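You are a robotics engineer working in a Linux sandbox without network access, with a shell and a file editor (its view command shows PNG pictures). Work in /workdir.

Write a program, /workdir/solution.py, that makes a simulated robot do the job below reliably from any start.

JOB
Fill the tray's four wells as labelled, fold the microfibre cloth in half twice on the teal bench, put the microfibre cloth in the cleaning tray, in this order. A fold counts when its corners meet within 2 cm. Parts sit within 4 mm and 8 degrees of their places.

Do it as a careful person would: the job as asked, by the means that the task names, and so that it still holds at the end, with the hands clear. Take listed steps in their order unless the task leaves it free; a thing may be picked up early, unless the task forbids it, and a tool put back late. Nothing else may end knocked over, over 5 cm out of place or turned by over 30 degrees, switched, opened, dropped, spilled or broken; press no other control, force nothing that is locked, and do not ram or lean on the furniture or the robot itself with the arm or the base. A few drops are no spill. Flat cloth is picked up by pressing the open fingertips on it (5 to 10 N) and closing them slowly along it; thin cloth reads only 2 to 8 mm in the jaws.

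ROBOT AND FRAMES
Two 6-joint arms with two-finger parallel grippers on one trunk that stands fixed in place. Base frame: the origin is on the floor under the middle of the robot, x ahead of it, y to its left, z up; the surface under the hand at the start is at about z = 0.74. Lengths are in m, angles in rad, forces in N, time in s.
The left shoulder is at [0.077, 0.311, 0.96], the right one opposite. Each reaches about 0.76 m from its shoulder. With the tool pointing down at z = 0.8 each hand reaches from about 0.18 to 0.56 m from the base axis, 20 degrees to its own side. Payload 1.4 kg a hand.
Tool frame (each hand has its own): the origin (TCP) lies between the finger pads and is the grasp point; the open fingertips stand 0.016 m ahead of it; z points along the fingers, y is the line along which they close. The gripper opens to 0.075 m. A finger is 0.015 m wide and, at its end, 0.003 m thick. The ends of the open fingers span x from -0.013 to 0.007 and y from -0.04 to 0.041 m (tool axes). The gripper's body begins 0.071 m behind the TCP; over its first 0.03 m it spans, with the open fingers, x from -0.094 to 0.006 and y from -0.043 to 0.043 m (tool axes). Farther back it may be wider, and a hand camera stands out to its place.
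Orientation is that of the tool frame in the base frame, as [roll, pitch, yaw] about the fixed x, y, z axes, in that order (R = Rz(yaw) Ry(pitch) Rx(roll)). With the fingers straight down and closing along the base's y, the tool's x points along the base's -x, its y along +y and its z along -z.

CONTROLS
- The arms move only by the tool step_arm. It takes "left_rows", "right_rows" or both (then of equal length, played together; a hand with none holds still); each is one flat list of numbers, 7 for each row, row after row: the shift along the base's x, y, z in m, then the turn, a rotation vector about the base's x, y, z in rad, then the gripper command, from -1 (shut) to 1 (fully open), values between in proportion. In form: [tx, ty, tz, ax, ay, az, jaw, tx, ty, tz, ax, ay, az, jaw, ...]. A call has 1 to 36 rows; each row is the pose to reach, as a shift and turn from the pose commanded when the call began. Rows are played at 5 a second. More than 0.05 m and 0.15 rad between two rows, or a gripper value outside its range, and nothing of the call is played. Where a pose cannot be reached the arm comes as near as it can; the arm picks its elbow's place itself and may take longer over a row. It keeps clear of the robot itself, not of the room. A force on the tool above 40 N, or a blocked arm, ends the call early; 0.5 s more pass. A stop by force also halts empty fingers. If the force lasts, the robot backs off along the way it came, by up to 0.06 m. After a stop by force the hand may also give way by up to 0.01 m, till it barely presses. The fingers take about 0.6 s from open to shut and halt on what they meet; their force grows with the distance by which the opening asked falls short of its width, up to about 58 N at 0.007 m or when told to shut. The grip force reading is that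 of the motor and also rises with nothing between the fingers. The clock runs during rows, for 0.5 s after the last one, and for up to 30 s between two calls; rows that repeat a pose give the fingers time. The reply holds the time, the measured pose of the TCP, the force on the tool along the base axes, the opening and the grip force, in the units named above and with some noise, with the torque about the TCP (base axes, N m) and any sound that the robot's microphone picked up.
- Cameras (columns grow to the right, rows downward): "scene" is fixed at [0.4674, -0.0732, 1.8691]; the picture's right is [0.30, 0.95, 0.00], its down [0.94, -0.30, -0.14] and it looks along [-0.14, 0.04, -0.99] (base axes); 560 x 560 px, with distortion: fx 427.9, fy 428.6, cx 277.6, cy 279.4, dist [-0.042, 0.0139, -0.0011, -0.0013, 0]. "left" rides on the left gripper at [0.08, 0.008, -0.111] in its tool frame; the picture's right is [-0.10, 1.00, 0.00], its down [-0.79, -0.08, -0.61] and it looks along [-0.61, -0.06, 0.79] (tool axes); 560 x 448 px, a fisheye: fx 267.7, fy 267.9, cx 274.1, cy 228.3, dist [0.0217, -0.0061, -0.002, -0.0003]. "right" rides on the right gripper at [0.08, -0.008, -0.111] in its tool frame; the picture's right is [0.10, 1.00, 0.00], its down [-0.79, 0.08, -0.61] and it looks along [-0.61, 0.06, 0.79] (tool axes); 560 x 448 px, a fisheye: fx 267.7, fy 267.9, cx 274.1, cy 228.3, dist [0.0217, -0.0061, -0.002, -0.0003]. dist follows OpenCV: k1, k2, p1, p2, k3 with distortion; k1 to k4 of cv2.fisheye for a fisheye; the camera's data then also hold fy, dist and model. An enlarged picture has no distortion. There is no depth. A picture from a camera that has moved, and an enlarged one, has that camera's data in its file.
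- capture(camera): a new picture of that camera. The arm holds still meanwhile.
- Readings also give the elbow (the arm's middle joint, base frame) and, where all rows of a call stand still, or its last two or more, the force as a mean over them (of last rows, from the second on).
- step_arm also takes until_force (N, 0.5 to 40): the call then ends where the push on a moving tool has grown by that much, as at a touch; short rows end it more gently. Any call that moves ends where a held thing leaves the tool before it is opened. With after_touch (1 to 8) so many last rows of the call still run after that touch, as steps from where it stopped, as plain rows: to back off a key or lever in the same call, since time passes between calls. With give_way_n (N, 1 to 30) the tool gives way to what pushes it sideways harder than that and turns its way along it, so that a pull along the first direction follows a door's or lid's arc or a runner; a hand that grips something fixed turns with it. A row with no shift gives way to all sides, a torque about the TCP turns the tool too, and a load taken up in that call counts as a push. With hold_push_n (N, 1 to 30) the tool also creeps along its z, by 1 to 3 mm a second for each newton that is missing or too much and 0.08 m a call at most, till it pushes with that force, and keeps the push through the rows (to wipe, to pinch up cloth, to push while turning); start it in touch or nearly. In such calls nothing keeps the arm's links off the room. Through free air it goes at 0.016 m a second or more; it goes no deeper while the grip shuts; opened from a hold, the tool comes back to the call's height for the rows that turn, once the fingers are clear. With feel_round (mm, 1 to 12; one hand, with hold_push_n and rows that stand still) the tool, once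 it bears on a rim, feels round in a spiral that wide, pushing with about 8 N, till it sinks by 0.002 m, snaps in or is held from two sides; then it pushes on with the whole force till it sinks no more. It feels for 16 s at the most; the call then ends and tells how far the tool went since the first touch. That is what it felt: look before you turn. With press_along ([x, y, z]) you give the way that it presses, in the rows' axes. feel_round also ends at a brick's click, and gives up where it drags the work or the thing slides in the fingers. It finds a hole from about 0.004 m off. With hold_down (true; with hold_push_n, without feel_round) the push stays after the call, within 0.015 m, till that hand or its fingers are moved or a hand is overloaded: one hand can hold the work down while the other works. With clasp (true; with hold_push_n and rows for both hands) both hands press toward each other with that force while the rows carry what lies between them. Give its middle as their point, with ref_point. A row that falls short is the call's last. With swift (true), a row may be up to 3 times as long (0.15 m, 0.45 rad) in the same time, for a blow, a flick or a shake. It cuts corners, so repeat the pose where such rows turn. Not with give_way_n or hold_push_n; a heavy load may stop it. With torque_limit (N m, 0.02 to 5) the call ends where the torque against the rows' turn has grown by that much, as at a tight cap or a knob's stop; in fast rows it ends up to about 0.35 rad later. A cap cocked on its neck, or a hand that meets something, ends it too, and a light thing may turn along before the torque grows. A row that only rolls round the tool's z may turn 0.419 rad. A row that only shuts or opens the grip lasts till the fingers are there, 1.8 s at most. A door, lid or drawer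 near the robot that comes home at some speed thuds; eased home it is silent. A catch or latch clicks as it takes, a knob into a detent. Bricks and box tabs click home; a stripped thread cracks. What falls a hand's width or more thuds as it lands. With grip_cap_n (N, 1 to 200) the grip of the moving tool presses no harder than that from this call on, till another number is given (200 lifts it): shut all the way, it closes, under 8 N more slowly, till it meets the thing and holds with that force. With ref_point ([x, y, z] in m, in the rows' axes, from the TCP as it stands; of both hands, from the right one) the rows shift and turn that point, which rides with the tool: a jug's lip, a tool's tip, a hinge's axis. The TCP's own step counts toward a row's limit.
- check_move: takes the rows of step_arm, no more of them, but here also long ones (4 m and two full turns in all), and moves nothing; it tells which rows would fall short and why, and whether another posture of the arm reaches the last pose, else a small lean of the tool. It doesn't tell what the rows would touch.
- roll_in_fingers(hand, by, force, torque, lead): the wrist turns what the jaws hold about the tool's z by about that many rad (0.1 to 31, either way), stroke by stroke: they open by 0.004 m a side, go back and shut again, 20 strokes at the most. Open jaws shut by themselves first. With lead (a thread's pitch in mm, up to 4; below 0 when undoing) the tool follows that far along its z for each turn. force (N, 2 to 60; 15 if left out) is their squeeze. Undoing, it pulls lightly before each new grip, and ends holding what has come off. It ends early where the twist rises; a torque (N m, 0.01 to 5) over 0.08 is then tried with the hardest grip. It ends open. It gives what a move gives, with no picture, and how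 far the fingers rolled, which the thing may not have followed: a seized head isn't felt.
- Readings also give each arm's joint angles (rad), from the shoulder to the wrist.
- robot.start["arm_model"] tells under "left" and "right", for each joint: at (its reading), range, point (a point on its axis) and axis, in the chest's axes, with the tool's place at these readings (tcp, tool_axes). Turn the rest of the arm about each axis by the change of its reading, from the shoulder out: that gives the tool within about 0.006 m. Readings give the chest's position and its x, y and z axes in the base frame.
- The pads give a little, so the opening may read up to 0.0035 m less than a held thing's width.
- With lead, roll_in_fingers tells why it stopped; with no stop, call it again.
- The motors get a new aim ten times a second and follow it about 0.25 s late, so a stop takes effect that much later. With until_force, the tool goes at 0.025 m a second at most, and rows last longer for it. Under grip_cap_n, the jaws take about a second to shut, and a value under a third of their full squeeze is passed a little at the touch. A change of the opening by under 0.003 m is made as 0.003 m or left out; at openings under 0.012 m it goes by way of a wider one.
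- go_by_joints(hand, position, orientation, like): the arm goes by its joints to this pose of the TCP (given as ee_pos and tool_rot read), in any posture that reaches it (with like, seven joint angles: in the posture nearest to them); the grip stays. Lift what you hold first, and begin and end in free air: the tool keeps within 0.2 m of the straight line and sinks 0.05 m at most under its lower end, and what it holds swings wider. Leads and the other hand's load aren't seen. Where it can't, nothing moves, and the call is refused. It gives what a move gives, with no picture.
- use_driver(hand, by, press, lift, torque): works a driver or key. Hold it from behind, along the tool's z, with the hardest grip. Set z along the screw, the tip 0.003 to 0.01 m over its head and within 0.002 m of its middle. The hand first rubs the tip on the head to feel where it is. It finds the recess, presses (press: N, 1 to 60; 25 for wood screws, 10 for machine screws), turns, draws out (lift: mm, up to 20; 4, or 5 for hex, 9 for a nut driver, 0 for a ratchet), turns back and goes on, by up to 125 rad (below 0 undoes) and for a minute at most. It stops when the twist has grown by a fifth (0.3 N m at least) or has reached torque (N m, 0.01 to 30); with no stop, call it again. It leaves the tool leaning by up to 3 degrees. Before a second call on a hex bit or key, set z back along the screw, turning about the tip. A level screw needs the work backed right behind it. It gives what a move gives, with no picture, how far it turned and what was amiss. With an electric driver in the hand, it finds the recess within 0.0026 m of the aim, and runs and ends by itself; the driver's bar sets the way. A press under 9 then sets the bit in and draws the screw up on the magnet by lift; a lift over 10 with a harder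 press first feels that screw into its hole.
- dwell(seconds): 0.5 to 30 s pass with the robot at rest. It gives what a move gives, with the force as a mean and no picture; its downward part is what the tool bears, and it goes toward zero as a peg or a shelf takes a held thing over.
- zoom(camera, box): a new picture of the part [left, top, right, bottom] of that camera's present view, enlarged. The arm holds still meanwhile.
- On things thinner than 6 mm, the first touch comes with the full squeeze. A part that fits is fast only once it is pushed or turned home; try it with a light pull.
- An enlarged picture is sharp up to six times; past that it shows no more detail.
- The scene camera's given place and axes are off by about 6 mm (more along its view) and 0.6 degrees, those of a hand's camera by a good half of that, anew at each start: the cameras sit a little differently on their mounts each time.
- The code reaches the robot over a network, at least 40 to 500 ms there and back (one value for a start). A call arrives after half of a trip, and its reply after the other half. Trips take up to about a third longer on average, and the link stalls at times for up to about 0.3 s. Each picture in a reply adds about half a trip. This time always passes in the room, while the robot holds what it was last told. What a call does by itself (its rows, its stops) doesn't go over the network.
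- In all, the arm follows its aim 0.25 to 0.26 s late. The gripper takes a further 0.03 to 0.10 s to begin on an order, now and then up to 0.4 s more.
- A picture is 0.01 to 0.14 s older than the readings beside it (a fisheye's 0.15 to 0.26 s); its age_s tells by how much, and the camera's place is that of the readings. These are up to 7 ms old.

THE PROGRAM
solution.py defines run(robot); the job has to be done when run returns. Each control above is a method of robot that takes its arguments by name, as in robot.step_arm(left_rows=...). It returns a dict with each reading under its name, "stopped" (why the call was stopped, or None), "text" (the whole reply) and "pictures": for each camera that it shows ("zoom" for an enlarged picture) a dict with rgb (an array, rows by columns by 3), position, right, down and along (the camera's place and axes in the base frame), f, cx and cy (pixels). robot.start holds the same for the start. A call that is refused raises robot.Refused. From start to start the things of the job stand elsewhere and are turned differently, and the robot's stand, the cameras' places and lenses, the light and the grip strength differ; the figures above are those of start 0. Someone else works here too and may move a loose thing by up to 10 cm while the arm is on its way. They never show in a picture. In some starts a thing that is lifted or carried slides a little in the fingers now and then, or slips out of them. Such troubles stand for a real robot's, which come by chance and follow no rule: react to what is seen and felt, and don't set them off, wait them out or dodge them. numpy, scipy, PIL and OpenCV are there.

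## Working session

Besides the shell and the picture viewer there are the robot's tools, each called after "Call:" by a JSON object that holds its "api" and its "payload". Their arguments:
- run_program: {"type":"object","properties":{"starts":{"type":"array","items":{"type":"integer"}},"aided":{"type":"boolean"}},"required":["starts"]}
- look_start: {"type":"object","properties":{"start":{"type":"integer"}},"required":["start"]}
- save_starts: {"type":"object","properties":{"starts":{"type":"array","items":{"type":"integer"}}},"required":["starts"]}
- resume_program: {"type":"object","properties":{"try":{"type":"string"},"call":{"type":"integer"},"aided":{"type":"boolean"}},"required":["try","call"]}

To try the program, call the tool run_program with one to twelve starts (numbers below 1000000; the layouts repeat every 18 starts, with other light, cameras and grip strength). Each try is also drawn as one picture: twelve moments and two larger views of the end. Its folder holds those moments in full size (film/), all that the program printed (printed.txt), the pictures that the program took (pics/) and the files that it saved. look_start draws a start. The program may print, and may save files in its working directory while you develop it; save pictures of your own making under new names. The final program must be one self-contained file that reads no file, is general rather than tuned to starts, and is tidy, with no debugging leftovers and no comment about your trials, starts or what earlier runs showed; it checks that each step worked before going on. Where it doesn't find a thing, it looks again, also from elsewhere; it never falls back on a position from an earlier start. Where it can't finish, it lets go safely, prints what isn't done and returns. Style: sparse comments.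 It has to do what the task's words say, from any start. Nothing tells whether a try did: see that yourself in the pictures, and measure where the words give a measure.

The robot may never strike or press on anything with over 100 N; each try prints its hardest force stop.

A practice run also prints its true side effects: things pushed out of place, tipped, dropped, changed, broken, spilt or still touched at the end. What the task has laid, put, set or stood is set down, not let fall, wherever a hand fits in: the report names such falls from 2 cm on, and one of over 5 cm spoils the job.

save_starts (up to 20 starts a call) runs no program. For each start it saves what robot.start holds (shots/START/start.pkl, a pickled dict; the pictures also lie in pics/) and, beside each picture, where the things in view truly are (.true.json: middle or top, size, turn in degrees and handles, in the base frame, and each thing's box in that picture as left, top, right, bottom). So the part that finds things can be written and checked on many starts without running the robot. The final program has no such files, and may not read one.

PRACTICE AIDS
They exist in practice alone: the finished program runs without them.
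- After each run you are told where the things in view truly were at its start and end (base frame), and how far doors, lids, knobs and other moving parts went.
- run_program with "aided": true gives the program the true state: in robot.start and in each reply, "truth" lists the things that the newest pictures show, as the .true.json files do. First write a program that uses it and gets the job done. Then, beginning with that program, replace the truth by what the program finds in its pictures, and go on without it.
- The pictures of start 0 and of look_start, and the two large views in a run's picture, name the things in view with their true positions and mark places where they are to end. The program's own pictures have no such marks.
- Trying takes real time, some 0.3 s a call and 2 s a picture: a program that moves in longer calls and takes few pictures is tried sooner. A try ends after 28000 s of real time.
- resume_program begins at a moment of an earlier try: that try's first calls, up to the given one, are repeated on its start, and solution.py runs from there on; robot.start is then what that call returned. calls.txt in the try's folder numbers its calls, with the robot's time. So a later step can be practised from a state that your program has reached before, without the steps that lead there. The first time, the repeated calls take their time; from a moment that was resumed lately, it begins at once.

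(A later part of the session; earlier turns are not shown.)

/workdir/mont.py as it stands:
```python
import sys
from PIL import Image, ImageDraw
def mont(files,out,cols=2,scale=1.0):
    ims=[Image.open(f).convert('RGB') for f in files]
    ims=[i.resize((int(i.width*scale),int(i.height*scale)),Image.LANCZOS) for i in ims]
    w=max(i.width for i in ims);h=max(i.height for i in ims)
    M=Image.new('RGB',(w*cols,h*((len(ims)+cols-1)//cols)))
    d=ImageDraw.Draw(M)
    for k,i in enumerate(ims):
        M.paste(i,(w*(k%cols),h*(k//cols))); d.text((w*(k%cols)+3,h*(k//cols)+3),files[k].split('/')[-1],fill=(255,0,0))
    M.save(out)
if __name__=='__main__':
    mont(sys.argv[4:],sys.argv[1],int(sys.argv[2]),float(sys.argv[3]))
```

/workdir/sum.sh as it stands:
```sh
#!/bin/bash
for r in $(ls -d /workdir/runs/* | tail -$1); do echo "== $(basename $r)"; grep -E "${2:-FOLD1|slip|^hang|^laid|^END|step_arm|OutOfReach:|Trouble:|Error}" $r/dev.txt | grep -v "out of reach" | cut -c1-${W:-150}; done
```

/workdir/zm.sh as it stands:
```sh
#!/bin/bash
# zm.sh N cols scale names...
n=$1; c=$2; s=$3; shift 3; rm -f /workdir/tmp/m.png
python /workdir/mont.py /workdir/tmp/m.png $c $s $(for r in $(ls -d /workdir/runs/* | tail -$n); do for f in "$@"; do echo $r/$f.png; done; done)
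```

Call:
{"api": "run_program", "payload": {"starts": [360,361,362,363,364,365,366,367,368,369,370,371], "aided": true}}

```text
start 360: the program ran to its end; ended at 279 s after 136 calls; force stops 0; side effects: ct blower on the floor; ct bottle on the floor; ct bottle was dropped, not set down; ct blower was dropped, not set down; picture: runs/157_start360/film.png
truly, at the start (base frame, m): air blower middle [0.46, 0.302, 0.792], turned -76.0 degrees; screen cleaner middle [0.413, 0.219, 0.794], turned 173.0 degrees; dust brush middle [0.685, 0.184, 0.781], turned -142.0 degrees; swab tube middle [0.502, 0.137, 0.779], turned -75.0 degrees; microfibre cloth middle [0.491, -0.045, 0.742], its own corners [[0.299, 0.068, 0.741], [0.374, -0.235, 0.741], [0.683, -0.155, 0.741], [0.607, 0.14, 0.741]], 99% lying open; teal bench top [0.598, -0.375, 0.74], turned -90.0 degrees; tray top [0.413, -0.365, 0.744], turned -90.0 degrees; cleaning tray middle [0.45, -0.365, 0.754], turned -90.0 degrees
truly, at the end (base frame, m): dust brush middle [0.685, 0.184, 0.781], turned -142.0 degrees; swab tube middle [0.582, 0.291, 0.749], turned 2.0 degrees; microfibre cloth middle [0.419, -0.377, 0.753], its own corners [[0.361, -0.291, 0.747], [0.363, -0.29, 0.749], [0.344, -0.325, 0.748], [0.367, -0.3, 0.745]], 21% lying open; teal bench top [0.598, -0.375, 0.74], turned -90.0 degrees; tray top [0.413, -0.365, 0.744], turned -90.0 degrees; bridge bar middle [0.314, -0.765, 0.745], turned -90.0 degrees; white phone middle [0.383, -0.64, 0.745], turned -90.0 degrees; thumb nut middle [0.37, -0.765, 0.747], turned 0.0 degrees; thumb nut middle [0.428, -0.765, 0.747], turned 0.0 degrees

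start 361: the program ran to its end; ended at 327 s after 133 calls; force stops 0; side effects: ct blower on the floor; ct bottle on the floor; ct brush on the floor; ct cloth is still touched; ct bottle was dropped, not set down; ct blower was dropped, not set down; picture: runs/157_start361/film.png
truly, at the start (base frame, m): air blower middle [0.397, 0.367, 0.792], turned -165.0 degrees; screen cleaner middle [0.509, 0.387, 0.794], turned -177.0 degrees; dust brush middle [0.598, 0.407, 0.781], turned 33.0 degrees; swab tube middle [0.481, 0.241, 0.779], turned -53.0 degrees; microfibre cloth middle [0.521, 0.056, 0.742], its own corners [[0.339, 0.185, 0.741], [0.389, -0.124, 0.741], [0.703, -0.069, 0.741], [0.652, 0.231, 0.741]], 99% lying open; teal bench top [0.598, -0.275, 0.74], turned -90.0 degrees; tray top [0.413, -0.265, 0.744], turned -90.0 degrees; cleaning tray middle [0.45, -0.265, 0.754], turned -90.0 degrees
truly, at the end (base frame, m): swab tube middle [0.514, 0.332, 0.749], turned -176.0 degrees; microfibre cloth middle [0.4, 0.076, 0.746], its own corners [[0.467, 0.161, 0.742], [0.462, 0.162, 0.744], [0.454, 0.164, 0.745], [0.462, 0.148, 0.741]], 25% lying open; teal bench top [0.598, -0.275, 0.74], turned -90.0 degrees; tray top [0.413, -0.265, 0.744], turned -90.0 degrees; cleaning tray middle [0.45, -0.265, 0.754], turned -90.0 degrees

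start 362: the program ran to its end; ended at 247 s after 128 calls; force stops 1, the hardest at 40 N; side effects: ct blower on the floor; picture: runs/157_start362/film.png
truly, at the start (base frame, m): air blower middle [0.344, 0.215, 0.792], turned -28.0 degrees; screen cleaner middle [0.293, 0.291, 0.794], turned 150.0 degrees; dust brush middle [0.243, 0.389, 0.781], turned -7.0 degrees; swab tube middle [0.242, 0.263, 0.779], turned -93.0 degrees; microfibre cloth middle [0.389, 0.001, 0.742], its own corners [[0.207, 0.129, 0.741], [0.257, -0.179, 0.741], [0.571, -0.124, 0.741], [0.519, 0.177, 0.741]], 99% lying open; teal bench top [0.498, -0.325, 0.74], turned -90.0 degrees; tray top [0.313, -0.315, 0.744], turned -90.0 degrees; cleaning tray middle [0.35, -0.315, 0.754], turned -90.0 degrees
truly, at the end (base frame, m): screen cleaner middle [0.293, 0.291, 0.794], turned 151.0 degrees; dust brush middle [0.243, 0.389, 0.781], turned -7.0 degrees; swab tube middle [0.242, 0.263, 0.779], turned -93.0 degrees; microfibre cloth middle [0.312, -0.318, 0.75], its own corners [[0.227, -0.262, 0.747], [0.252, -0.226, 0.745], [0.245, -0.246, 0.748], [0.228, -0.262, 0.745]], 24% lying open; teal bench top [0.498, -0.325, 0.74], turned -90.0 degrees; tray top [0.313, -0.315, 0.744], turned -90.0 degrees; white phone middle [0.283, -0.59, 0.745], turned -90.0 degrees; bridge bar middle [0.214, -0.715, 0.745], turned -90.0 degrees; thumb nut middle [0.27, -0.715, 0.747], turned 0.0 degrees; thumb nut middle [0.328, -0.715, 0.747], turned 0.0 degrees; green pad middle [0.423, -0.55, 0.744], turned 0.0 degrees; pressure plate middle [0.283, -0.84, 0.748], turned -90.0 degrees; cleaning tray middle [0.35, -0.315, 0.754], turned -90.0 degrees

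start 363: the program ran to its end; ended at 220 s after 112 calls; force stops 0; side effects: ct blower on the floor; ct swabs on the floor; ct bottle on the floor; ct brush on the floor; ct cloth is still touched; ct blower was dropped, not set down; picture: runs/157_start363/film.png
truly, at the start (base frame, m): air blower middle [0.483, 0.302, 0.792], turned 117.0 degrees; screen cleaner middle [0.521, 0.185, 0.794], turned -165.0 degrees; dust brush middle [0.583, 0.19, 0.781], turned -5.0 degrees; swab tube middle [0.464, 0.189, 0.779], turned -64.0 degrees; microfibre cloth middle [0.541, -0.017, 0.742], its own corners [[0.358, 0.111, 0.741], [0.41, -0.198, 0.741], [0.724, -0.141, 0.741], [0.67, 0.159, 0.741]], 99% lying open; teal bench top [0.648, -0.325, 0.74], turned -90.0 degrees; tray top [0.463, -0.315, 0.744], turned -90.0 degrees; cleaning tray middle [0.5, -0.315, 0.754], turned -90.0 degrees
truly, at the end (base frame, m): swab tube middle [-0.142, 0.268, 0.009], turned 82.0 degrees; microfibre cloth middle [0.462, 0.022, 0.748], its own corners [[0.332, 0.062, 0.741], [0.602, 0.039, 0.742], [0.603, 0.03, 0.743], [0.337, 0.061, 0.743]], 35% lying open; teal bench top [0.648, -0.325, 0.74], turned -90.0 degrees; tray top [0.463, -0.315, 0.744], turned -90.0 degrees; cleaning tray middle [0.5, -0.315, 0.754], turned -90.0 degrees

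start 364: the program ran to its end; ended at 280 s after 115 calls; force stops 0; side effects: ct cloth is still touched; picture: runs/157_start364/film.png
truly, at the start (base frame, m): air blower middle [0.396, 0.413, 0.792], turned -144.0 degrees; screen cleaner middle [0.246, 0.412, 0.794], turned 70.0 degrees; dust brush middle [0.322, 0.306, 0.781], turned 153.0 degrees; swab tube middle [0.263, 0.275, 0.779], turned -58.0 degrees; microfibre cloth middle [0.447, 0.114, 0.742], its own corners [[0.288, 0.27, 0.741], [0.288, -0.043, 0.741], [0.607, -0.039, 0.741], [0.604, 0.266, 0.741]], 98% lying open; teal bench top [0.498, -0.225, 0.74], turned -90.0 degrees; tray top [0.313, -0.215, 0.744], turned -90.0 degrees; cleaning tray middle [0.35, -0.215, 0.754], turned -90.0 degrees
truly, at the end (base frame, m): air blower middle [0.392, 0.51, 0.792], turned -150.0 degrees; screen cleaner middle [0.246, 0.412, 0.794], turned 70.0 degrees; dust brush middle [0.36, 0.404, 0.753], turned 131.0 degrees; swab tube middle [0.263, 0.275, 0.779], turned -58.0 degrees; microfibre cloth middle [0.394, 0.075, 0.747], its own corners [[0.453, 0.165, 0.741], [0.449, 0.167, 0.744], [0.437, 0.169, 0.744], [0.429, 0.162, 0.741]], 23% lying open; teal bench top [0.498, -0.225, 0.74], turned -90.0 degrees; tray top [0.313, -0.215, 0.744], turned -90.0 degrees; cleaning tray middle [0.35, -0.215, 0.754], turned -90.0 degrees

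start 365: the program ran to its end; ended at 288 s after 149 calls; force stops 0; side effects: ct blower on the floor; ct bottle on the floor; ct blower was dropped, not set down; ct bottle was dropped, not set down; picture: runs/157_start365/film.png
truly, at the start (base frame, m): air blower middle [0.613, 0.305, 0.792], turned -54.0 degrees; screen cleaner middle [0.427, 0.417, 0.794], turned 116.0 degrees; dust brush middle [0.452, 0.228, 0.781], turned 15.0 degrees; swab tube middle [0.479, 0.302, 0.779], turned -125.0 degrees; microfibre cloth middle [0.51, 0.041, 0.742], its own corners [[0.321, 0.159, 0.741], [0.388, -0.146, 0.741], [0.699, -0.074, 0.741], [0.63, 0.223, 0.741]], 99% lying open; teal bench top [0.598, -0.275, 0.74], turned -90.0 degrees; tray top [0.413, -0.265, 0.744], turned -90.0 degrees; cleaning tray middle [0.45, -0.265, 0.754], turned -90.0 degrees
truly, at the end (base frame, m): screen cleaner middle [0.44, 0.804, 0.018], turned 179.0 degrees; dust brush middle [0.355, 0.275, 0.753], turned 114.0 degrees; swab tube middle [0.502, 0.384, 0.749], turned 138.0 degrees; microfibre cloth middle [0.41, -0.269, 0.753], its own corners [[0.34, -0.2, 0.746], [0.338, -0.204, 0.748], [0.332, -0.214, 0.749], [0.34, -0.209, 0.745]], 22% lying open; teal bench top [0.598, -0.275, 0.74], turned -90.0 degrees; tray top [0.413, -0.265, 0.744], turned -90.0 degrees; bridge bar middle [0.314, -0.665, 0.745], turned -90.0 degrees; thumb nut middle [0.37, -0.665, 0.747], turned 0.0 degrees; white phone middle [0.383, -0.54, 0.745], turned -90.0 degrees; thumb nut middle [0.428, -0.665, 0.747], turned 0.0 degrees; pressure plate middle [0.383, -0.79, 0.748], turned -90.0 degrees

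start 366: the program ran to its end; ended at 298 s after 148 calls; force stops 0; side effects: ct blower on the floor; ct bottle on the floor; ct bottle was dropped, not set down; ct blower was dropped, not set down; picture: runs/157_start366/film.png
truly, at the start (base frame, m): air blower middle [0.38, 0.306, 0.792], turned -129.0 degrees; screen cleaner middle [0.459, 0.304, 0.794], turned 128.0 degrees; dust brush middle [0.71, 0.327, 0.781], turned -9.0 degrees; swab tube middle [0.42, 0.187, 0.779], turned -81.0 degrees; microfibre cloth middle [0.552, 0.0, 0.742], its own corners [[0.376, 0.137, 0.741], [0.412, -0.174, 0.741], [0.728, -0.134, 0.741], [0.69, 0.169, 0.741]], 99% lying open; teal bench top [0.648, -0.325, 0.74], turned -90.0 degrees; tray top [0.463, -0.315, 0.744], turned -90.0 degrees; cleaning tray middle [0.5, -0.315, 0.754], turned -90.0 degrees
truly, at the end (base frame, m): dust brush middle [0.71, 0.327, 0.781], turned -9.0 degrees; swab tube middle [0.426, 0.29, 0.749], turned 156.0 degrees; microfibre cloth middle [0.469, -0.336, 0.752], its own corners [[0.408, -0.255, 0.747], [0.409, -0.255, 0.749], [0.409, -0.265, 0.75], [0.404, -0.259, 0.746]], 22% lying open; teal bench top [0.648, -0.325, 0.74], turned -90.0 degrees; tray top [0.463, -0.315, 0.744], turned -90.0 degrees; bridge bar middle [0.364, -0.715, 0.745], turned -90.0 degrees; white phone middle [0.433, -0.59, 0.745], turned -90.0 degrees; thumb nut middle [0.42, -0.715, 0.747], turned 0.0 degrees

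start 367: the program ran to its end; ended at 305 s after 164 calls; force stops 0; side effects: ct blower on the floor; ct bottle on the floor; ct cloth is still touched; ct bottle was dropped, not set down; ct blower was dropped, not set down; picture: runs/157_start367/film.png
truly, at the start (base frame, m): air blower middle [0.564, 0.321, 0.792], turned -71.0 degrees; screen cleaner middle [0.615, 0.39, 0.794], turned -155.0 degrees; dust brush middle [0.346, 0.227, 0.781], turned 138.0 degrees; swab tube middle [0.361, 0.297, 0.779], turned -93.0 degrees; microfibre cloth middle [0.516, 0.047, 0.742], its own corners [[0.337, 0.18, 0.741], [0.38, -0.13, 0.741], [0.695, -0.083, 0.741], [0.65, 0.219, 0.741]], 99% lying open; teal bench top [0.598, -0.275, 0.74], turned -90.0 degrees; tray top [0.413, -0.265, 0.744], turned -90.0 degrees; cleaning tray middle [0.45, -0.265, 0.754], turned -90.0 degrees
truly, at the end (base frame, m): dust brush middle [0.305, 0.216, 0.753], turned 151.0 degrees; swab tube middle [0.379, 0.454, 0.749], turned 160.0 degrees; microfibre cloth middle [0.462, 0.058, 0.751], its own corners [[0.392, 0.163, 0.741], [0.598, 0.066, 0.741], [0.6, 0.064, 0.743], [0.382, 0.15, 0.743]], 32% lying open; teal bench top [0.598, -0.275, 0.74], turned -90.0 degrees; tray top [0.413, -0.265, 0.744], turned -90.0 degrees; cleaning tray middle [0.45, -0.265, 0.754], turned -90.0 degrees

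start 368: the program ran to its end; ended at 295 s after 127 calls; force stops 0; side effects: ct blower on the floor; ct bottle on the floor; ct blower was dropped, not set down; ct bottle was dropped, not set down; picture: runs/157_start368/film.png
truly, at the start (base frame, m): air blower middle [0.382, 0.44, 0.792], turned 157.0 degrees; screen cleaner middle [0.41, 0.37, 0.794], turned 46.0 degrees; dust brush middle [0.308, 0.456, 0.781], turned 148.0 degrees; swab tube middle [0.241, 0.297, 0.779], turned -90.0 degrees; microfibre cloth middle [0.428, 0.105, 0.742], its own corners [[0.246, 0.233, 0.741], [0.296, -0.075, 0.741], [0.61, -0.02, 0.741], [0.558, 0.281, 0.741]], 99% lying open; teal bench top [0.498, -0.225, 0.74], turned -90.0 degrees; tray top [0.313, -0.215, 0.744], turned -90.0 degrees; cleaning tray middle [0.35, -0.215, 0.754], turned -90.0 degrees
truly, at the end (base frame, m): dust brush middle [0.308, 0.456, 0.781], turned 148.0 degrees; swab tube middle [0.241, 0.297, 0.779], turned -90.0 degrees; microfibre cloth middle [0.328, -0.216, 0.749], its own corners [[0.269, -0.127, 0.746], [0.256, -0.137, 0.748], [0.249, -0.15, 0.748], [0.266, -0.138, 0.745]], 23% lying open; teal bench top [0.498, -0.225, 0.74], turned -90.0 degrees; tray top [0.313, -0.215, 0.744], turned -90.0 degrees; bridge bar middle [0.214, -0.615, 0.745], turned -90.0 degrees; thumb nut middle [0.27, -0.615, 0.747], turned 0.0 degrees; white phone middle [0.283, -0.49, 0.745], turned -90.0 degrees; thumb nut middle [0.328, -0.615, 0.747], turned 0.0 degrees; pressure plate middle [0.283, -0.74, 0.748], turned -90.0 degrees; green pad middle [0.423, -0.45, 0.744], turned 0.0 degrees; red pad middle [0.423, -0.78, 0.744], turned 0.0 degrees

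start 369: the program ran to its end; ended at 336 s after 146 calls; force stops 0; side effects: ct blower on the floor; ct bottle on the floor; ct brush on the floor; picture: runs/157_start369/film.png
truly, at the start (base frame, m): air blower middle [0.417, 0.229, 0.792], turned 77.0 degrees; screen cleaner middle [0.47, 0.336, 0.794], turned 44.0 degrees; dust brush middle [0.492, 0.4, 0.781], turned -166.0 degrees; swab tube middle [0.318, 0.214, 0.779], turned -98.0 degrees; microfibre cloth middle [0.496, 0.052, 0.742], its own corners [[0.309, 0.174, 0.741], [0.371, -0.133, 0.741], [0.683, -0.066, 0.741], [0.62, 0.232, 0.741]], 99% lying open; teal bench top [0.598, -0.275, 0.74], turned -90.0 degrees; tray top [0.413, -0.265, 0.744], turned -90.0 degrees; cleaning tray middle [0.45, -0.265, 0.754], turned -90.0 degrees
truly, at the end (base frame, m): air blower middle [0.211, 0.837, 0.021], turned -151.0 degrees; swab tube middle [0.402, 0.432, 0.749], turned 62.0 degrees; microfibre cloth middle [0.412, -0.283, 0.752], its own corners [[0.352, -0.2, 0.745], [0.343, -0.199, 0.745], [0.34, -0.21, 0.748], [0.353, -0.218, 0.745]], 23% lying open; teal bench top [0.598, -0.275, 0.74], turned -90.0 degrees; tray top [0.413, -0.265, 0.744], turned -90.0 degrees; bridge bar middle [0.314, -0.665, 0.745], turned -90.0 degrees; thumb nut middle [0.37, -0.665, 0.747], turned 0.0 degrees; white phone middle [0.383, -0.54, 0.745], turned -90.0 degrees; thumb nut middle [0.428, -0.665, 0.747], turned 0.0 degrees; pressure plate middle [0.383, -0.79, 0.748], turned -90.0 degrees

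start 370: the program ran to its end; ended at 215 s after 115 calls; force stops 0; side effects: ct bottle on the floor; picture: runs/157_start370/film.png
truly, at the start (base frame, m): air blower middle [0.205, 0.399, 0.792], turned -126.0 degrees; screen cleaner middle [0.426, 0.351, 0.794], turned -79.0 degrees; dust brush middle [0.328, 0.337, 0.781], turned 8.0 degrees; swab tube middle [0.248, 0.232, 0.779], turned -112.0 degrees; microfibre cloth middle [0.441, 0.057, 0.742], its own corners [[0.249, 0.17, 0.741], [0.324, -0.133, 0.741], [0.633, -0.053, 0.741], [0.557, 0.242, 0.741]], 99% lying open; teal bench top [0.498, -0.275, 0.74], turned -90.0 degrees; tray top [0.313, -0.265, 0.744], turned -90.0 degrees; cleaning tray middle [0.35, -0.265, 0.754], turned -90.0 degrees
truly, at the end (base frame, m): air blower middle [0.205, 0.399, 0.792], turned -126.0 degrees; screen cleaner middle [0.383, 1.017, 0.018], turned -176.0 degrees; dust brush middle [0.36, 0.452, 0.753], turned -44.0 degrees; swab tube middle [0.248, 0.232, 0.779], turned -112.0 degrees; microfibre cloth middle [0.589, 0.071, 0.752], its own corners [[0.582, 0.132, 0.741], [0.592, 0.16, 0.746], [0.614, 0.169, 0.753], [0.562, 0.157, 0.741]], 20% lying open; teal bench top [0.498, -0.275, 0.74], turned -90.0 degrees; tray top [0.313, -0.265, 0.744], turned -90.0 degrees; bridge bar middle [0.214, -0.665, 0.745], turned -90.0 degrees; white phone middle [0.283, -0.54, 0.745], turned -90.0 degrees; thumb nut middle [0.27, -0.665, 0.747], turned 0.0 degrees; thumb nut middle [0.328, -0.665, 0.747], turned 0.0 degrees; pressure plate middle [0.283, -0.79, 0.748], turned -90.0 degrees; green pad middle [0.423, -0.5, 0.744], turned 0.0 degrees

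start 371: the program ran to its end; ended at 256 s after 124 calls; force stops 0; side effects: none; picture: runs/157_start371/film.png
truly, at the start (base frame, m): air blower middle [0.444, 0.444, 0.792], turned -100.0 degrees; screen cleaner middle [0.265, 0.491, 0.794], turned -112.0 degrees; dust brush middle [0.248, 0.429, 0.781], turned -83.0 degrees; swab tube middle [0.235, 0.329, 0.779], turned -120.0 degrees; microfibre cloth middle [0.398, 0.103, 0.742], its own corners [[0.239, 0.259, 0.741], [0.239, -0.054, 0.741], [0.558, -0.049, 0.741], [0.554, 0.256, 0.741]], 96% lying open; teal bench top [0.498, -0.225, 0.74], turned -90.0 degrees; tray top [0.313, -0.215, 0.744], turned -90.0 degrees; cleaning tray middle [0.35, -0.215, 0.754], turned -90.0 degrees
truly, at the end (base frame, m): air blower middle [0.444, 0.444, 0.792], turned -100.0 degrees; screen cleaner middle [0.265, 0.491, 0.794], turned -112.0 degrees; dust brush middle [0.248, 0.429, 0.781], turned -83.0 degrees; swab tube middle [0.235, 0.329, 0.779], turned -120.0 degrees; microfibre cloth middle [0.319, -0.219, 0.749], its own corners [[0.256, -0.13, 0.746], [0.25, -0.134, 0.748], [0.242, -0.156, 0.749], [0.255, -0.147, 0.745]], 23% lying open; teal bench top [0.498, -0.225, 0.74], turned -90.0 degrees; tray top [0.313, -0.215, 0.744], turned -90.0 degrees; bridge bar middle [0.214, -0.615, 0.745], turned -90.0 degrees; thumb nut middle [0.27, -0.615, 0.747], turned 0.0 degrees; white phone middle [0.283, -0.49, 0.745], turned -90.0 degrees; thumb nut middle [0.328, -0.615, 0.747], turned 0.0 degrees; pressure plate middle [0.283, -0.74, 0.748], turned -90.0 degrees; green pad middle [0.423, -0.45, 0.744], turned 0.0 degrees; red pad middle [0.423, -0.78, 0.744], turned 0.0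 degrees
```

```bash
cd /workdir; W=125 ./sum.sh 12 "^VAR|^level|^END|^took|^TRAY|^extent|AGAIN|Trouble:|Error|OutOfReach:" | sed -E 's/true \[[^]]*\] seen \[[^]]*\]//; s/ up \[.*//; s/^END \[[^]]*\] \[[^]]*\] (True|False)/END/; s/  +/ /g'
```

```text
== 157_start360
VAR {'clamp': 0, 'tow': (0.06, 0.022)}
level 64 off 0.4 hands -4.3 open 2.7
END max 20 pairs 18 3 along [ 2 6 5 -13] across [ 5 -1 1 -5]
took open 6.2 hd 51 max 20 pairs 17 20 along [ 7 11 -9 -8] across [ 4 -2 4 -6]
TRAY open 30.0 hd 128 max 39 pairs 11 39 along [ 11 12 -24 2] across [-2 -4 13 -8]
extent [ -69. -100.] [91. 73.]
== 157_start361
VAR {'clamp': 1, 'tow': (0.04, 0.014)}
level 63 off 0.7 hands -0.5 open 2.9
END max 15 pairs 13 4 along [ 5 0 -4 -1] across [ 2 4 4 -10]
took open 0.0 hd 53 max 18 pairs 13 8 along [ 6 1 -6 -1] across [ 1 3 7 -11]
core.Trouble: the fingers missed the cloth
== 157_start362
VAR {'clamp': 0, 'tow': (0.06, 0.01)}
level 69 off 9.9 hands -9.2 open 2.9
END max 42 pairs 6 9 along [-13 20 11 -18] across [ 10 -11 -7 8]
took open 3.5 hd 59 max 43 pairs 5 21 along [ -9 21 2 -14] across [ 11 -16 -5 10]
TRAY open 29.9 hd 137 max 43 pairs 2 21 along [-12 22 2 -12] across [ 12 -16 -7 11]
extent [-85. -91.] [80. 89.]
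== 157_start363
VAR {'clamp': 1, 'tow': (0.06, 0.022)}
AGAIN the open edge does not rise
 say('AGAIN',e); let_down(rig)
core.OutOfReach: the left hand cannot reach [0.53 0.21 0.84]
== 157_start364
VAR {'clamp': 0, 'tow': (0.04, 0.014)}
level 63 off 1.3 hands -2.3 open 2.5
END max 24 pairs 24 4 along [ 8 4 4 -16] across [-5 0 4 1]
took open 2.1 hd 62 max 24 pairs 24 12 along [ 10 7 -4 -13] across [-5 -1 5 1]
core.Trouble: the fingers missed the cloth
== 157_start365
VAR {'clamp': 1, 'tow': (0.06, 0.01)}
level 54 off -9.7 hands 3.2 open 2.6
END max 35 pairs 11 14 along [ 16 -5 -17 6] across [-6 -2 7 1]
took open 4.7 hd 65 max 23 pairs 10 13 along [ 10 -1 -10 1] across [-4 -3 7 1]
TRAY open 29.9 hd 139 max 16 pairs 9 11 along [ 6 3 -6 -3] across [-3 -1 6 -2]
extent [ -82. -101.] [70. 72.]
== 157_start366
VAR {'clamp': 0, 'tow': (0.06, 0.022)}
level 64 off -5.7 hands 2.9 open 2.7
END max 17 pairs 17 2 along [ 4 3 3 -10] across [-2 -3 -3 8]
took open 4.8 hd 56 max 19 pairs 18 5 along [ 5 5 0 -10] across [-1 -4 -3 9]
TRAY open 29.6 hd 128 max 10 pairs 5 10 along [ 4 4 -6 -1] across [ 0 -1 -2 3]
extent [ -67. -105.] [78. 60.]
== 157_start367
VAR {'clamp': 1, 'tow': (0.04, 0.014)}
AGAIN the fingers missed the open edge
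END max 231 pairs 3 3 along [-115 112 115 -113] across [-15 15 15 -15]
took open 2.1 hd 59 max 234 pairs 16 3 along [-80 86 88 -94] across [ 81 -75 -77 71]
core.Trouble: the fingers missed the cloth
== 157_start368
VAR {'clamp': 0, 'tow': (0.06, 0.01)}
level 64 off 47.8 hands -56.7 open 2.7
END max 25 pairs 12 7 along [10 -1 -7 -2] across [-8 6 11 -9]
took open 8.4 hd 56 max 26 pairs 10 8 along [10 -2 -7 -1] across [ -8 6 12 -10]
TRAY open 30.0 hd 131 max 30 pairs 11 14 along [ 11 1 -12 0] across [-9 4 11 -6]
extent [-64. -88.] [96. 89.]
== 157_start369
VAR {'clamp': 1, 'tow': (0.06, 0.022)}
level 63 off -3.4 hands -3.6 open 2.7
END max 30 pairs 26 2 along [ 6 6 8 -20] across [-4 6 5 -7]
took open 4.4 hd 50 max 29 pairs 25 5 along [ 7 8 3 -18] across [-3 6 6 -9]
TRAY open 30.2 hd 130 max 21 pairs 18 11 along [ 7 8 -3 -11] across [-5 4 7 -6]
extent [ -73. -100.] [82. 66.]
== 157_start370
VAR {'clamp': 0, 'tow': (0.04, 0.014)}
level 70 off -3.8 hands 2.3 open 2.7
AGAIN the left hand cannot reach [0.36 0.14 0.77]
core.OutOfReach: the right hand cannot reach [0.59 0.11 0.85]
== 157_start371
VAR {'clamp': 1, 'tow': (0.06, 0.01)}
level 62 off -4.8 hands -1.3 open 2.6
END max 18 pairs 13 7 along [ 9 0 -6 -3] across [-3 3 7 -7]
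took open 3.6 hd 56 max 24 pairs 14 15 along [ 11 3 -11 -3] across [-4 2 8 -6]
TRAY open 30.0 hd 131 max 29 pairs 17 23 along [ 12 8 -14 -5] across [-5 1 9 -4]
extent [-72. -92.] [84. 86.]
```

```bash
cd /workdir; ls; ls runs | sed 's/_.*//' | uniq -c | tail -45 | tr '\n' ' '
```

```text
__pycache__
build.sh
core.py
core_old.py
dev.py
dry.py
exp.py
exp2.py
exp3.py
exp4.py
exp5.py
exp6.py
harness.py
mont.py
pic.py
pics
prof.py
runs
shots
show.sh
sol_keep.py
solution.py
src
src_bak156
start0
sum.sh
t1.py
t2.py
t3.py
t4.py
t5.py
t6.py
t7.py
t8.py
tmp
vis.py
zm.sh
      1 113       1 114       1 115       1 116       1 117       1 118       1 119       1 120       1 121       1 122       1 123       1 124       1 125       1 126       3 127       1 128       1 129       1 130       1 131       1 132       1 133       1 134       1 135       1 136       2 137       1 138       1 139       1 140       1 141       8 142       1 143       1 144       1 145       1 146       8 147       8 148      10 149       8 150       1 151       1 152       1 153       1 154      12 155       1 156      12 157 
```

```bash
cd /workdir; for r in $(ls -d runs/1[0-4]*_start* | head -80); do l=$(grep -E "^(END|FOLD2)" $r/dev.txt 2>/dev/null | tail -1 | cut -c1-170); [ -n "$l" ] && echo "$(basename $r) $l"; done | tail -32; grep -n "^def " exp[2-6].py | cut -c1-110
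```

```text
107_start136 END max 291 along [-114   98  105  -90] across [  96 -103  -84   92] up [1 1 1 1]
108_start173 END max 229 along [  4  36 -18 -22] across [-135  -48   93   89] up [1 2 2 1]
109_start172 END max 314 along [-106  102  105 -100] across [ 109 -126  -89  106] up [1 1 1 3]
110_start136 END max 26 along [ 6  4 -5 -6] across [  4 -16   5   8] up [3 5 4 1]
114_start136 END max 36 along [  8  12  -8 -13] across [-14  -4  18  -2] up [1 2 1 2]
115_start136 END max 43 along [ 21   7 -12 -16] across [ -2   8  17 -23] up [1 1 1 1]
116_start136 END max 275 along [-82 142  -6 -54] across [  47 -113   40   28] up [6 2 1 8]
117_start136 END max 43 along [  7  14   3 -25] across [ -3  -1  17 -15] up [1 3 3 1]
118_start136 END max 87 along [  7   6   2 -15] across [-49   0  38  10] up [ 1 12  1  1]
119_start136 END max 55 along [ 12   6   0 -19] across [-31   0  16  15] up [2 1 1 1]
121_start136 END max 30 along [  4   2   9 -16] across [-21   8   9   2] up [1 1 2 1]
123_start136 END max 69 along [ 26   1  -4 -22] across [-36   9  15  13] up [4 2 3 2]
124_start136 END max 34 along [ 17  -5  -3 -10] across [-13   3   3   7] up [2 2 3 1]
126_start136 END max 26 along [ 10 -11  -4   4] across [-8  7  9 -9] up [3 1 1 1]
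147_start312 END [382.  87.] [141. 152.  34.  25.] False max 162 pairs 50 162 along [ 23  20 -17 -26] across [-13 -60  98 -25] up [ 1 12  1  1] mid [456 104]
149_start307 END [400.  68.] [164. 142.   6.  24.] True max 46 pairs 13  2 along [-20  20  20 -20] across [15 -9 -8  2] up [3 1 3 1] mid [456 152]
149_start310 END [407.  71.] [161. 139.   8.  23.] True max 20 pairs 15  3 along [  2   6   5 -13] across [ 0  2  0 -3] up [1 2 4 1] mid [473 146]
149_start318 END [389.  70.] [136. 159.  11.  24.] False max 47 pairs 25 26 along [ 16 -12   4  -8] across [-19   5  27 -13] up [1 1 1 1] mid [448 147]
149_start319 END [392.  74.] [165. 142.  13.  25.] True max 42 pairs  9  5 along [-12  17  13 -19] across [ 15 -14 -10   8] up [2 1 2 1] mid [444 164]
149_start320 END [406.  66.] [164. 155.   9.  26.] True max 27 pairs 19  4 along [  1   8   9 -17] across [ 2 -3 -3  5] up [1 1 5 1] mid [467 158]
149_start321 END [395.  74.] [161. 139.  13.  23.] True max 24 pairs 24  4 along [  7   3   7 -17] across [-1  1 -2  2] up [1 2 3 1] mid [453 158]
149_start324 END [405.  75.] [150. 136.  10.  22.] False max 14 pairs 11 14 along [ 5  5 -9 -1] across [ 3  1  3 -7] up [2 5 6 1] mid [464 152]
exp2.py:2:def packet(rig,toward,c=None,tag=None):
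exp2.py:11:def take(rig,a,K,u,D,w=0.074,force=5,tilt=0,tag='k'):
exp2.py:17:def relay(rig,a,K,yaw,tilt=25,floor=BENCH,tag='r',keys=((-0.225,0.215),(-0.165,0.18),(0,0.006))):
exp2.py:23:def square(rig,D,K2=(0.36,-0.02)):
exp2.py:26:def pat(rig,a,K,u,depths,force=4,tilt=20,across=False,w=0.0):
exp2.py:34:def pat_test(rig):
exp2.py:38:def scoop_pair(rig,w=0.05,gap=0.007,share=0.5,force=7,th=d(46),inset=0.02,wr=0.06,lean=0.0):
exp2.py:53:def finish2(pair):
exp2.py:58:def by_O(rig,D=0.022,O2=(0.33,-0.02)):
exp2.py:66:def staged_take(rig,a,D,stages,w=0.074,force=5,tilt=0,toward=45):
exp2.py:77:def away(pair,end=(0.47,0.09),roll=-0.3):
exp2.py:82:def take_in(rig,a,K,u,D,w=0.074,force=5,tilt=0,tag='k'):
exp2.py:88:def relay_in(rig,a,K,yaw,tilts=(30,20,0),floor=BENCH,tag='r',keys=((-0.225,0.215),(-0.165,0.18),(0,
exp2.py:95:def square_in(rig,D,K2=(0.30,-0.02)):
exp2.py:98:def firm(rig,forces=(22,9),rows=1,insets=(0.014,0.022),tilts=(8,44),w=0.074,th=d(46)):
exp2.py:111:def finish2(pair):
exp2.py:116:def flip_test(rig,tilt=-36,inset=0.012,s=0.095,force=8,flip=True,w=0.074,th=d(46)):
exp2.py:126:def leaned(arm,path):
exp2.py:136:def kpath(a,keys,step):
exp2.py:142:def shift_in(rig,a,K,yaw,floor=BENCH,tilts=(25,20,0),tag='r',keys=((0.225,0.215),(0.165,0.18),(0,0
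exp2.py:149:def straddle(rig,a,toward,D,tag):
exp2.py:159:def two_step(rig,D1=0.018,D2=0.016):
exp2.py:163:def lay2(pair,end=(0.40,0.06),th=d(40),roll=0.8):
exp2.py:167:def spat_pose(tip,yaw,rho,w):
exp2.py:170:def fold_edge(rig,th):
exp2.py:175:def spatula(rig,th=d(40),rho=d(60),w=0.04,depth=0.035,force=3,hold=False):
exp2.py:188:def to_tray(g,rho):
exp2.py:194:def stroke(rig,a,R,start,shift,force=3,pace=0.004):
exp2.py:198:def tipdrag(rig,over=0.003,rounds=2):
exp2.py:209:def light(rig,force=14,gap=0.0,cap=3,insets=(0.016,0.022),tilts=(8,44),w=0.074,th=d(46)):
exp3.py:2:def arch(rig,gap=0.04,lift=0.008,force=8,insets=(0.012,0.02),tilts=(8,44),w=0.074,th=d(46),rows=3,fi
exp3.py:17:def trials(rig,specs,inset=0.012,th=d(46)):
exp3.py:35:def probe(rig):
exp3.py:43:def servo_test(rig):
exp3.py:53:def hyst(rig):
exp3.py:63:def land2(rig,G,w,force,ey):
exp3.py:69:def shut(rig,aims,rows=3):
exp3.py:72:def narrow(rig,w=0.046,force=14,insets=(0.014,0.02),tilts=(8,44),th=d(46),rows=3,wr=None):
exp3.py:82:def finish3(pair):
exp3.py:87:def slide(rig,spots,T,force=5,tilts=None):
exp3.py:95:def turn_strip(rig,goal=(0.45,0.06),th=d(46)):
exp3.py:100:def narrow(rig,w=0.041,force=22,insets=(0.014,0.018),tilts=(24,36),rows=3,wr=0.048,stage=0.0):
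exp3.py:112:def turn_strip(rig,goal=(0.46,0.06),th=d(46),force=6):
exp3.py:124:def two_stage(rig,w1=0.041,f1=22,g1=0.013,w2=0.064,f2=10,insets=(0.014,0.018),tilts=(22,36),rows=4
exp3.py:137:def finish4(pair):
exp4.py:2:def pyramid(rig,h=0.05,w=0.074,f=10,insets=(0.016,0.02),tilts=(26,36),rows=5,th=np.pi/2):
exp4.py:15:def finish5(pair):
exp4.py:19:def arch2(rig,h=0.07,w=0.041,f=20,insets=(0.014,0.012),tilts=(26,36),th=np.pi/2,wr=0.041,fr=16,hove
exp4.py:37:def finish5(pair):
exp4.py:41:def arch3(rig,h=0.08,insets=(0.012,0.02),tilts=(26,36),th=np.pi/2,hover=0.003,pull=1.0,low=0.0):
exp4.py:57:def see_arch(rig,arm,far,ex,tag=None):
exp4.py:68:def arch4(rig,h=0.08,low=0.012,inset=0.012,tilt=26,hover=0.012,w=0.066):
exp4.py:79:def grip_O(rig,inset=0.02,tilts=(26,36),th=np.pi/2):
exp4.py:85:def edge_at(rig,arm,far,ex,tag=None):
exp4.py:92:def arch5(rig,h=0.05,inset=0.012,tilt=26,hover=0.010,w=0.074,gap=0.038,f=9,cycles=1):
exp4.py:110:def flat(head,lean):
exp4.py:113:def blade(p,R,w): return p-R@[0.008,w/2,0.017],R,w
exp4.py:114:def swing_to(rig,a,pose,near):
exp4.py:117:def clamp(rig,h=0.08,depth=0.016,side=0.005,lean=60,w=0.05,rise=0.012,go=True):
exp4.py:137:def lay2(rig,ah,side=0.005,end=(0.365,0.06),fin=0.033,th=0.0,lroll=0.3,keys=((0.195,0.135,0.1,0),(
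exp4.py:166:def rep(rig,tag,shift=0):
exp4.py:168:def draglift(rig,steps=((0.03,0.03),(0.05,0.06),(0.05,0.09),(0.07,0.11))):
exp4.py:173:def neck(rig,inset=0.012,tilt=26,hover=0.007,w=0.07,oin=0.02):
exp4.py:186:def side_look(rig,P,views=((-90,50),(-130,40),(-40,45))):
exp5.py:3:def truth(rig,th):
exp5.py:5:def fill(room,things):
exp5.py:15:def show(h,mouth,tag):
exp5.py:17:def feel_test(h,offs=((2,0),(-2,1.5),(0,-2.5))):
exp5.py:25:def arc_miss(h,mouth,depth=0.0005):
exp5.py:30:def arc_test(h,n=3):
exp6.py:3:def fill(room,things):
exp6.py:13:def droop(rig,tag):
exp6.py:17:def resync(rig,a):
exp6.py:21:def spy_lead(rig):
exp6.py:26:def feel_test(h,trials):
exp6.py:33:def tilt_test(h,offs):
exp6.py:40:def renew(room):
```

```bash
cd /workdir; W=150 ./sum.sh 12 "^STRIP|^arch|^level|^hang|^END" | sed -E 's/ up \[.*//; s/^(END|STRIP) \[[^]]*\] \[[^]]*\] (True|False)/\1/; s/ max [0-9]+ pairs +[0-9]+ +[0-9]+ $//; s/  +/ /g; s/\. / /g; s/ hands.*//' | awk '/^arch/{a=$0;next} /^level|^==/{if(a)print a; a=""} {print}'
```

```text
== 157_start360
STRIP max 319 pairs 3 3 along [ 0 1 2 -2] across [ 160 -157 -160 158]
arch 0.06 length 319 sep 271 middle 0.6 38 apex 0 38 clear 21
level 64 true [-124 -127 132 130.] seen [-125.9 132.7] off 0.4
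hang [[-12, 35, 60, -17], [28, 27, 22, 20], [-153, -130, -122, -147]] [ 8 31 39 14.]
END max 20 pairs 18 3 along [ 2 6 5 -13] across [ 5 -1 1 -5]
== 157_start361
STRIP max 318 pairs 4 3 along [ 1 -2 2 -1] across [ 160 -158 -158 157]
arch 0.05 length 317 sep 284 middle 0.0 30 apex 0 30 clear 19
level 63 true [-123 -126 133 133.] seen [-126.1 133.5] off 0.7
hang [[-22, 49, 50, -25], [31, 29, 33, 23], [-152, -120, -108, -151]] [17 49 61 18.]
END max 15 pairs 13 4 along [ 5 0 -4 -1] across [ 2 4 4 -10]
== 157_start362
STRIP max 316 pairs 3 2 along [ 0 1 2 -3] across [ 158 -158 -159 158]
arch 0.06 length 314 sep 272 middle -0.6 32 apex 2 32 clear 23
level 69 true [-115 -118 143 142.] seen [-117.1 143 ] off 9.9
hang [[-21, 18, 35, -22], [31, 19, 22, 25], [-137, -146, -133, -134]] [29 20 33 32.]
END max 42 pairs 6 9 along [-13 20 11 -18] across [ 10 -11 -7 8]
== 157_start363
STRIP max 321 pairs 4 7 along [ 1 2 0 -2] across [ 160 -155 -162 156]
arch 0.08 length 198 sep 165 middle -13.9 7 apex -23 32 clear 1
== 157_start364
STRIP max 318 pairs 3 3 along [-1 2 1 -2] across [ 159 -157 -159 157]
arch 0.05 length 319 sep 272 middle 0.4 40 apex -1 40 clear 16
level 63 true [-126 -128 136 134.] seen [-127.7 136.4] off 1.3
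hang [[-4, 21, 50, -14], [24, 33, 34, 20], [-154, -127, -120, -148]] [10 37 44 16.]
END max 24 pairs 24 4 along [ 8 4 4 -16] across [-5 0 4 1]
== 157_start365
STRIP max 321 pairs 4 4 along [-1 0 3 -1] across [ 161 -157 -161 157]
arch 0.07 length 310 sep 273 middle 5.2 19 apex 12 25 clear 17
level 54 true [-128 -133 113 118.] seen [-130.8 117.3] off -9.7
hang [[-6, 41, 49, -27], [32, 25, 29, 31], [-153, -115, -92, -157]] [15 53 76 11.]
END max 35 pairs 11 14 along [ 16 -5 -17 6] across [-6 -2 7 1]
== 157_start366
STRIP max 319 pairs 3 2 along [0 0 0 0] across [ 160 -158 -160 157]
arch 0.06 length 313 sep 278 middle 5.8 24 apex 8 28 clear 20
level 64 true [-133 -137 130 129.] seen [-135.6 130.2] off -5.7
hang [[-18, 57, 62, -20], [29, 32, 33, 39], [-154, -123, -119, -138]] [18 49 53 34.]
END max 17 pairs 17 2 along [ 4 3 3 -10] across [-2 -3 -3 8]
== 157_start367
STRIP max 318 pairs 3 3 along [-1 1 1 -2] across [ 159 -157 -159 157]
END max 231 pairs 3 3 along [-115 112 115 -113] across [-15 15 15 -15]
arch 0.06 length 292 sep 259 middle 8.9 21 apex 13 34 clear 18
== 157_start368
STRIP max 317 pairs 3 2 along [ 0 2 2 -3] across [ 159 -158 -159 158]
arch 0.07 length 318 sep 266 middle 1.8 29 apex 8 33 clear 25
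level 64 true [-79 -82 126 126.] seen [-25.5 127.1] off 47.8
hang [[-10, 53, 75, -14], [15, 24, 23, 13], [-156, -128, -110, -152]] [ 4 32 50 8.]
END max 25 pairs 12 7 along [10 -1 -7 -2] across [-8 6 11 -9]
== 157_start369
STRIP max 320 pairs 5 6 along [ 0 2 -3 0] across [ 161 -156 -160 155]
arch 0.05 length 312 sep 275 middle 5.7 32 apex 9 36 clear 25
level 63 true [-132 -138 136 133.] seen [-136.9 136 ] off -3.4
hang [[-16, -2, 43, -24], [26, 28, 35, 17], [-153, -123, -122, -142]] [15 45 46 26.]
END max 30 pairs 26 2 along [ 6 6 8 -20] across [-4 6 5 -7]
== 157_start370
STRIP max 331 pairs 36 14 along [-17 2 -1 16] across [ 166 -151 -165 150]
arch 0.08 length 307 sep 277 middle -4.1 19 apex 0 19 clear 16
level 70 true [-129 -134 124 110.] seen [-126.7 125.1] off -3.8
hang [[14, 44, 51, -19], [-2, 24, 33, 28], [-166, -114, -111, -150]] [ 1 53 56 17.]
== 157_start371
STRIP max 318 pairs 3 2 along [-1 1 2 -2] across [ 160 -158 -159 157]
arch 0.05 length 318 sep 284 middle -1.4 28 apex 3 28 clear 18
level 62 true [-132 -135 131 132.] seen [-135 131.3] off -4.8
hang [[-12, 44, 50, -15], [37, 40, 45, 28], [-150, -120, -102, -154]] [17 47 65 13.]
END max 18 pairs 13 7 along [ 9 0 -6 -3] across [-3 3 7 -7]
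```

```bash
cd /workdir; ./zm.sh 12 4 0.55 arch_m
```

```text
(no output)
```

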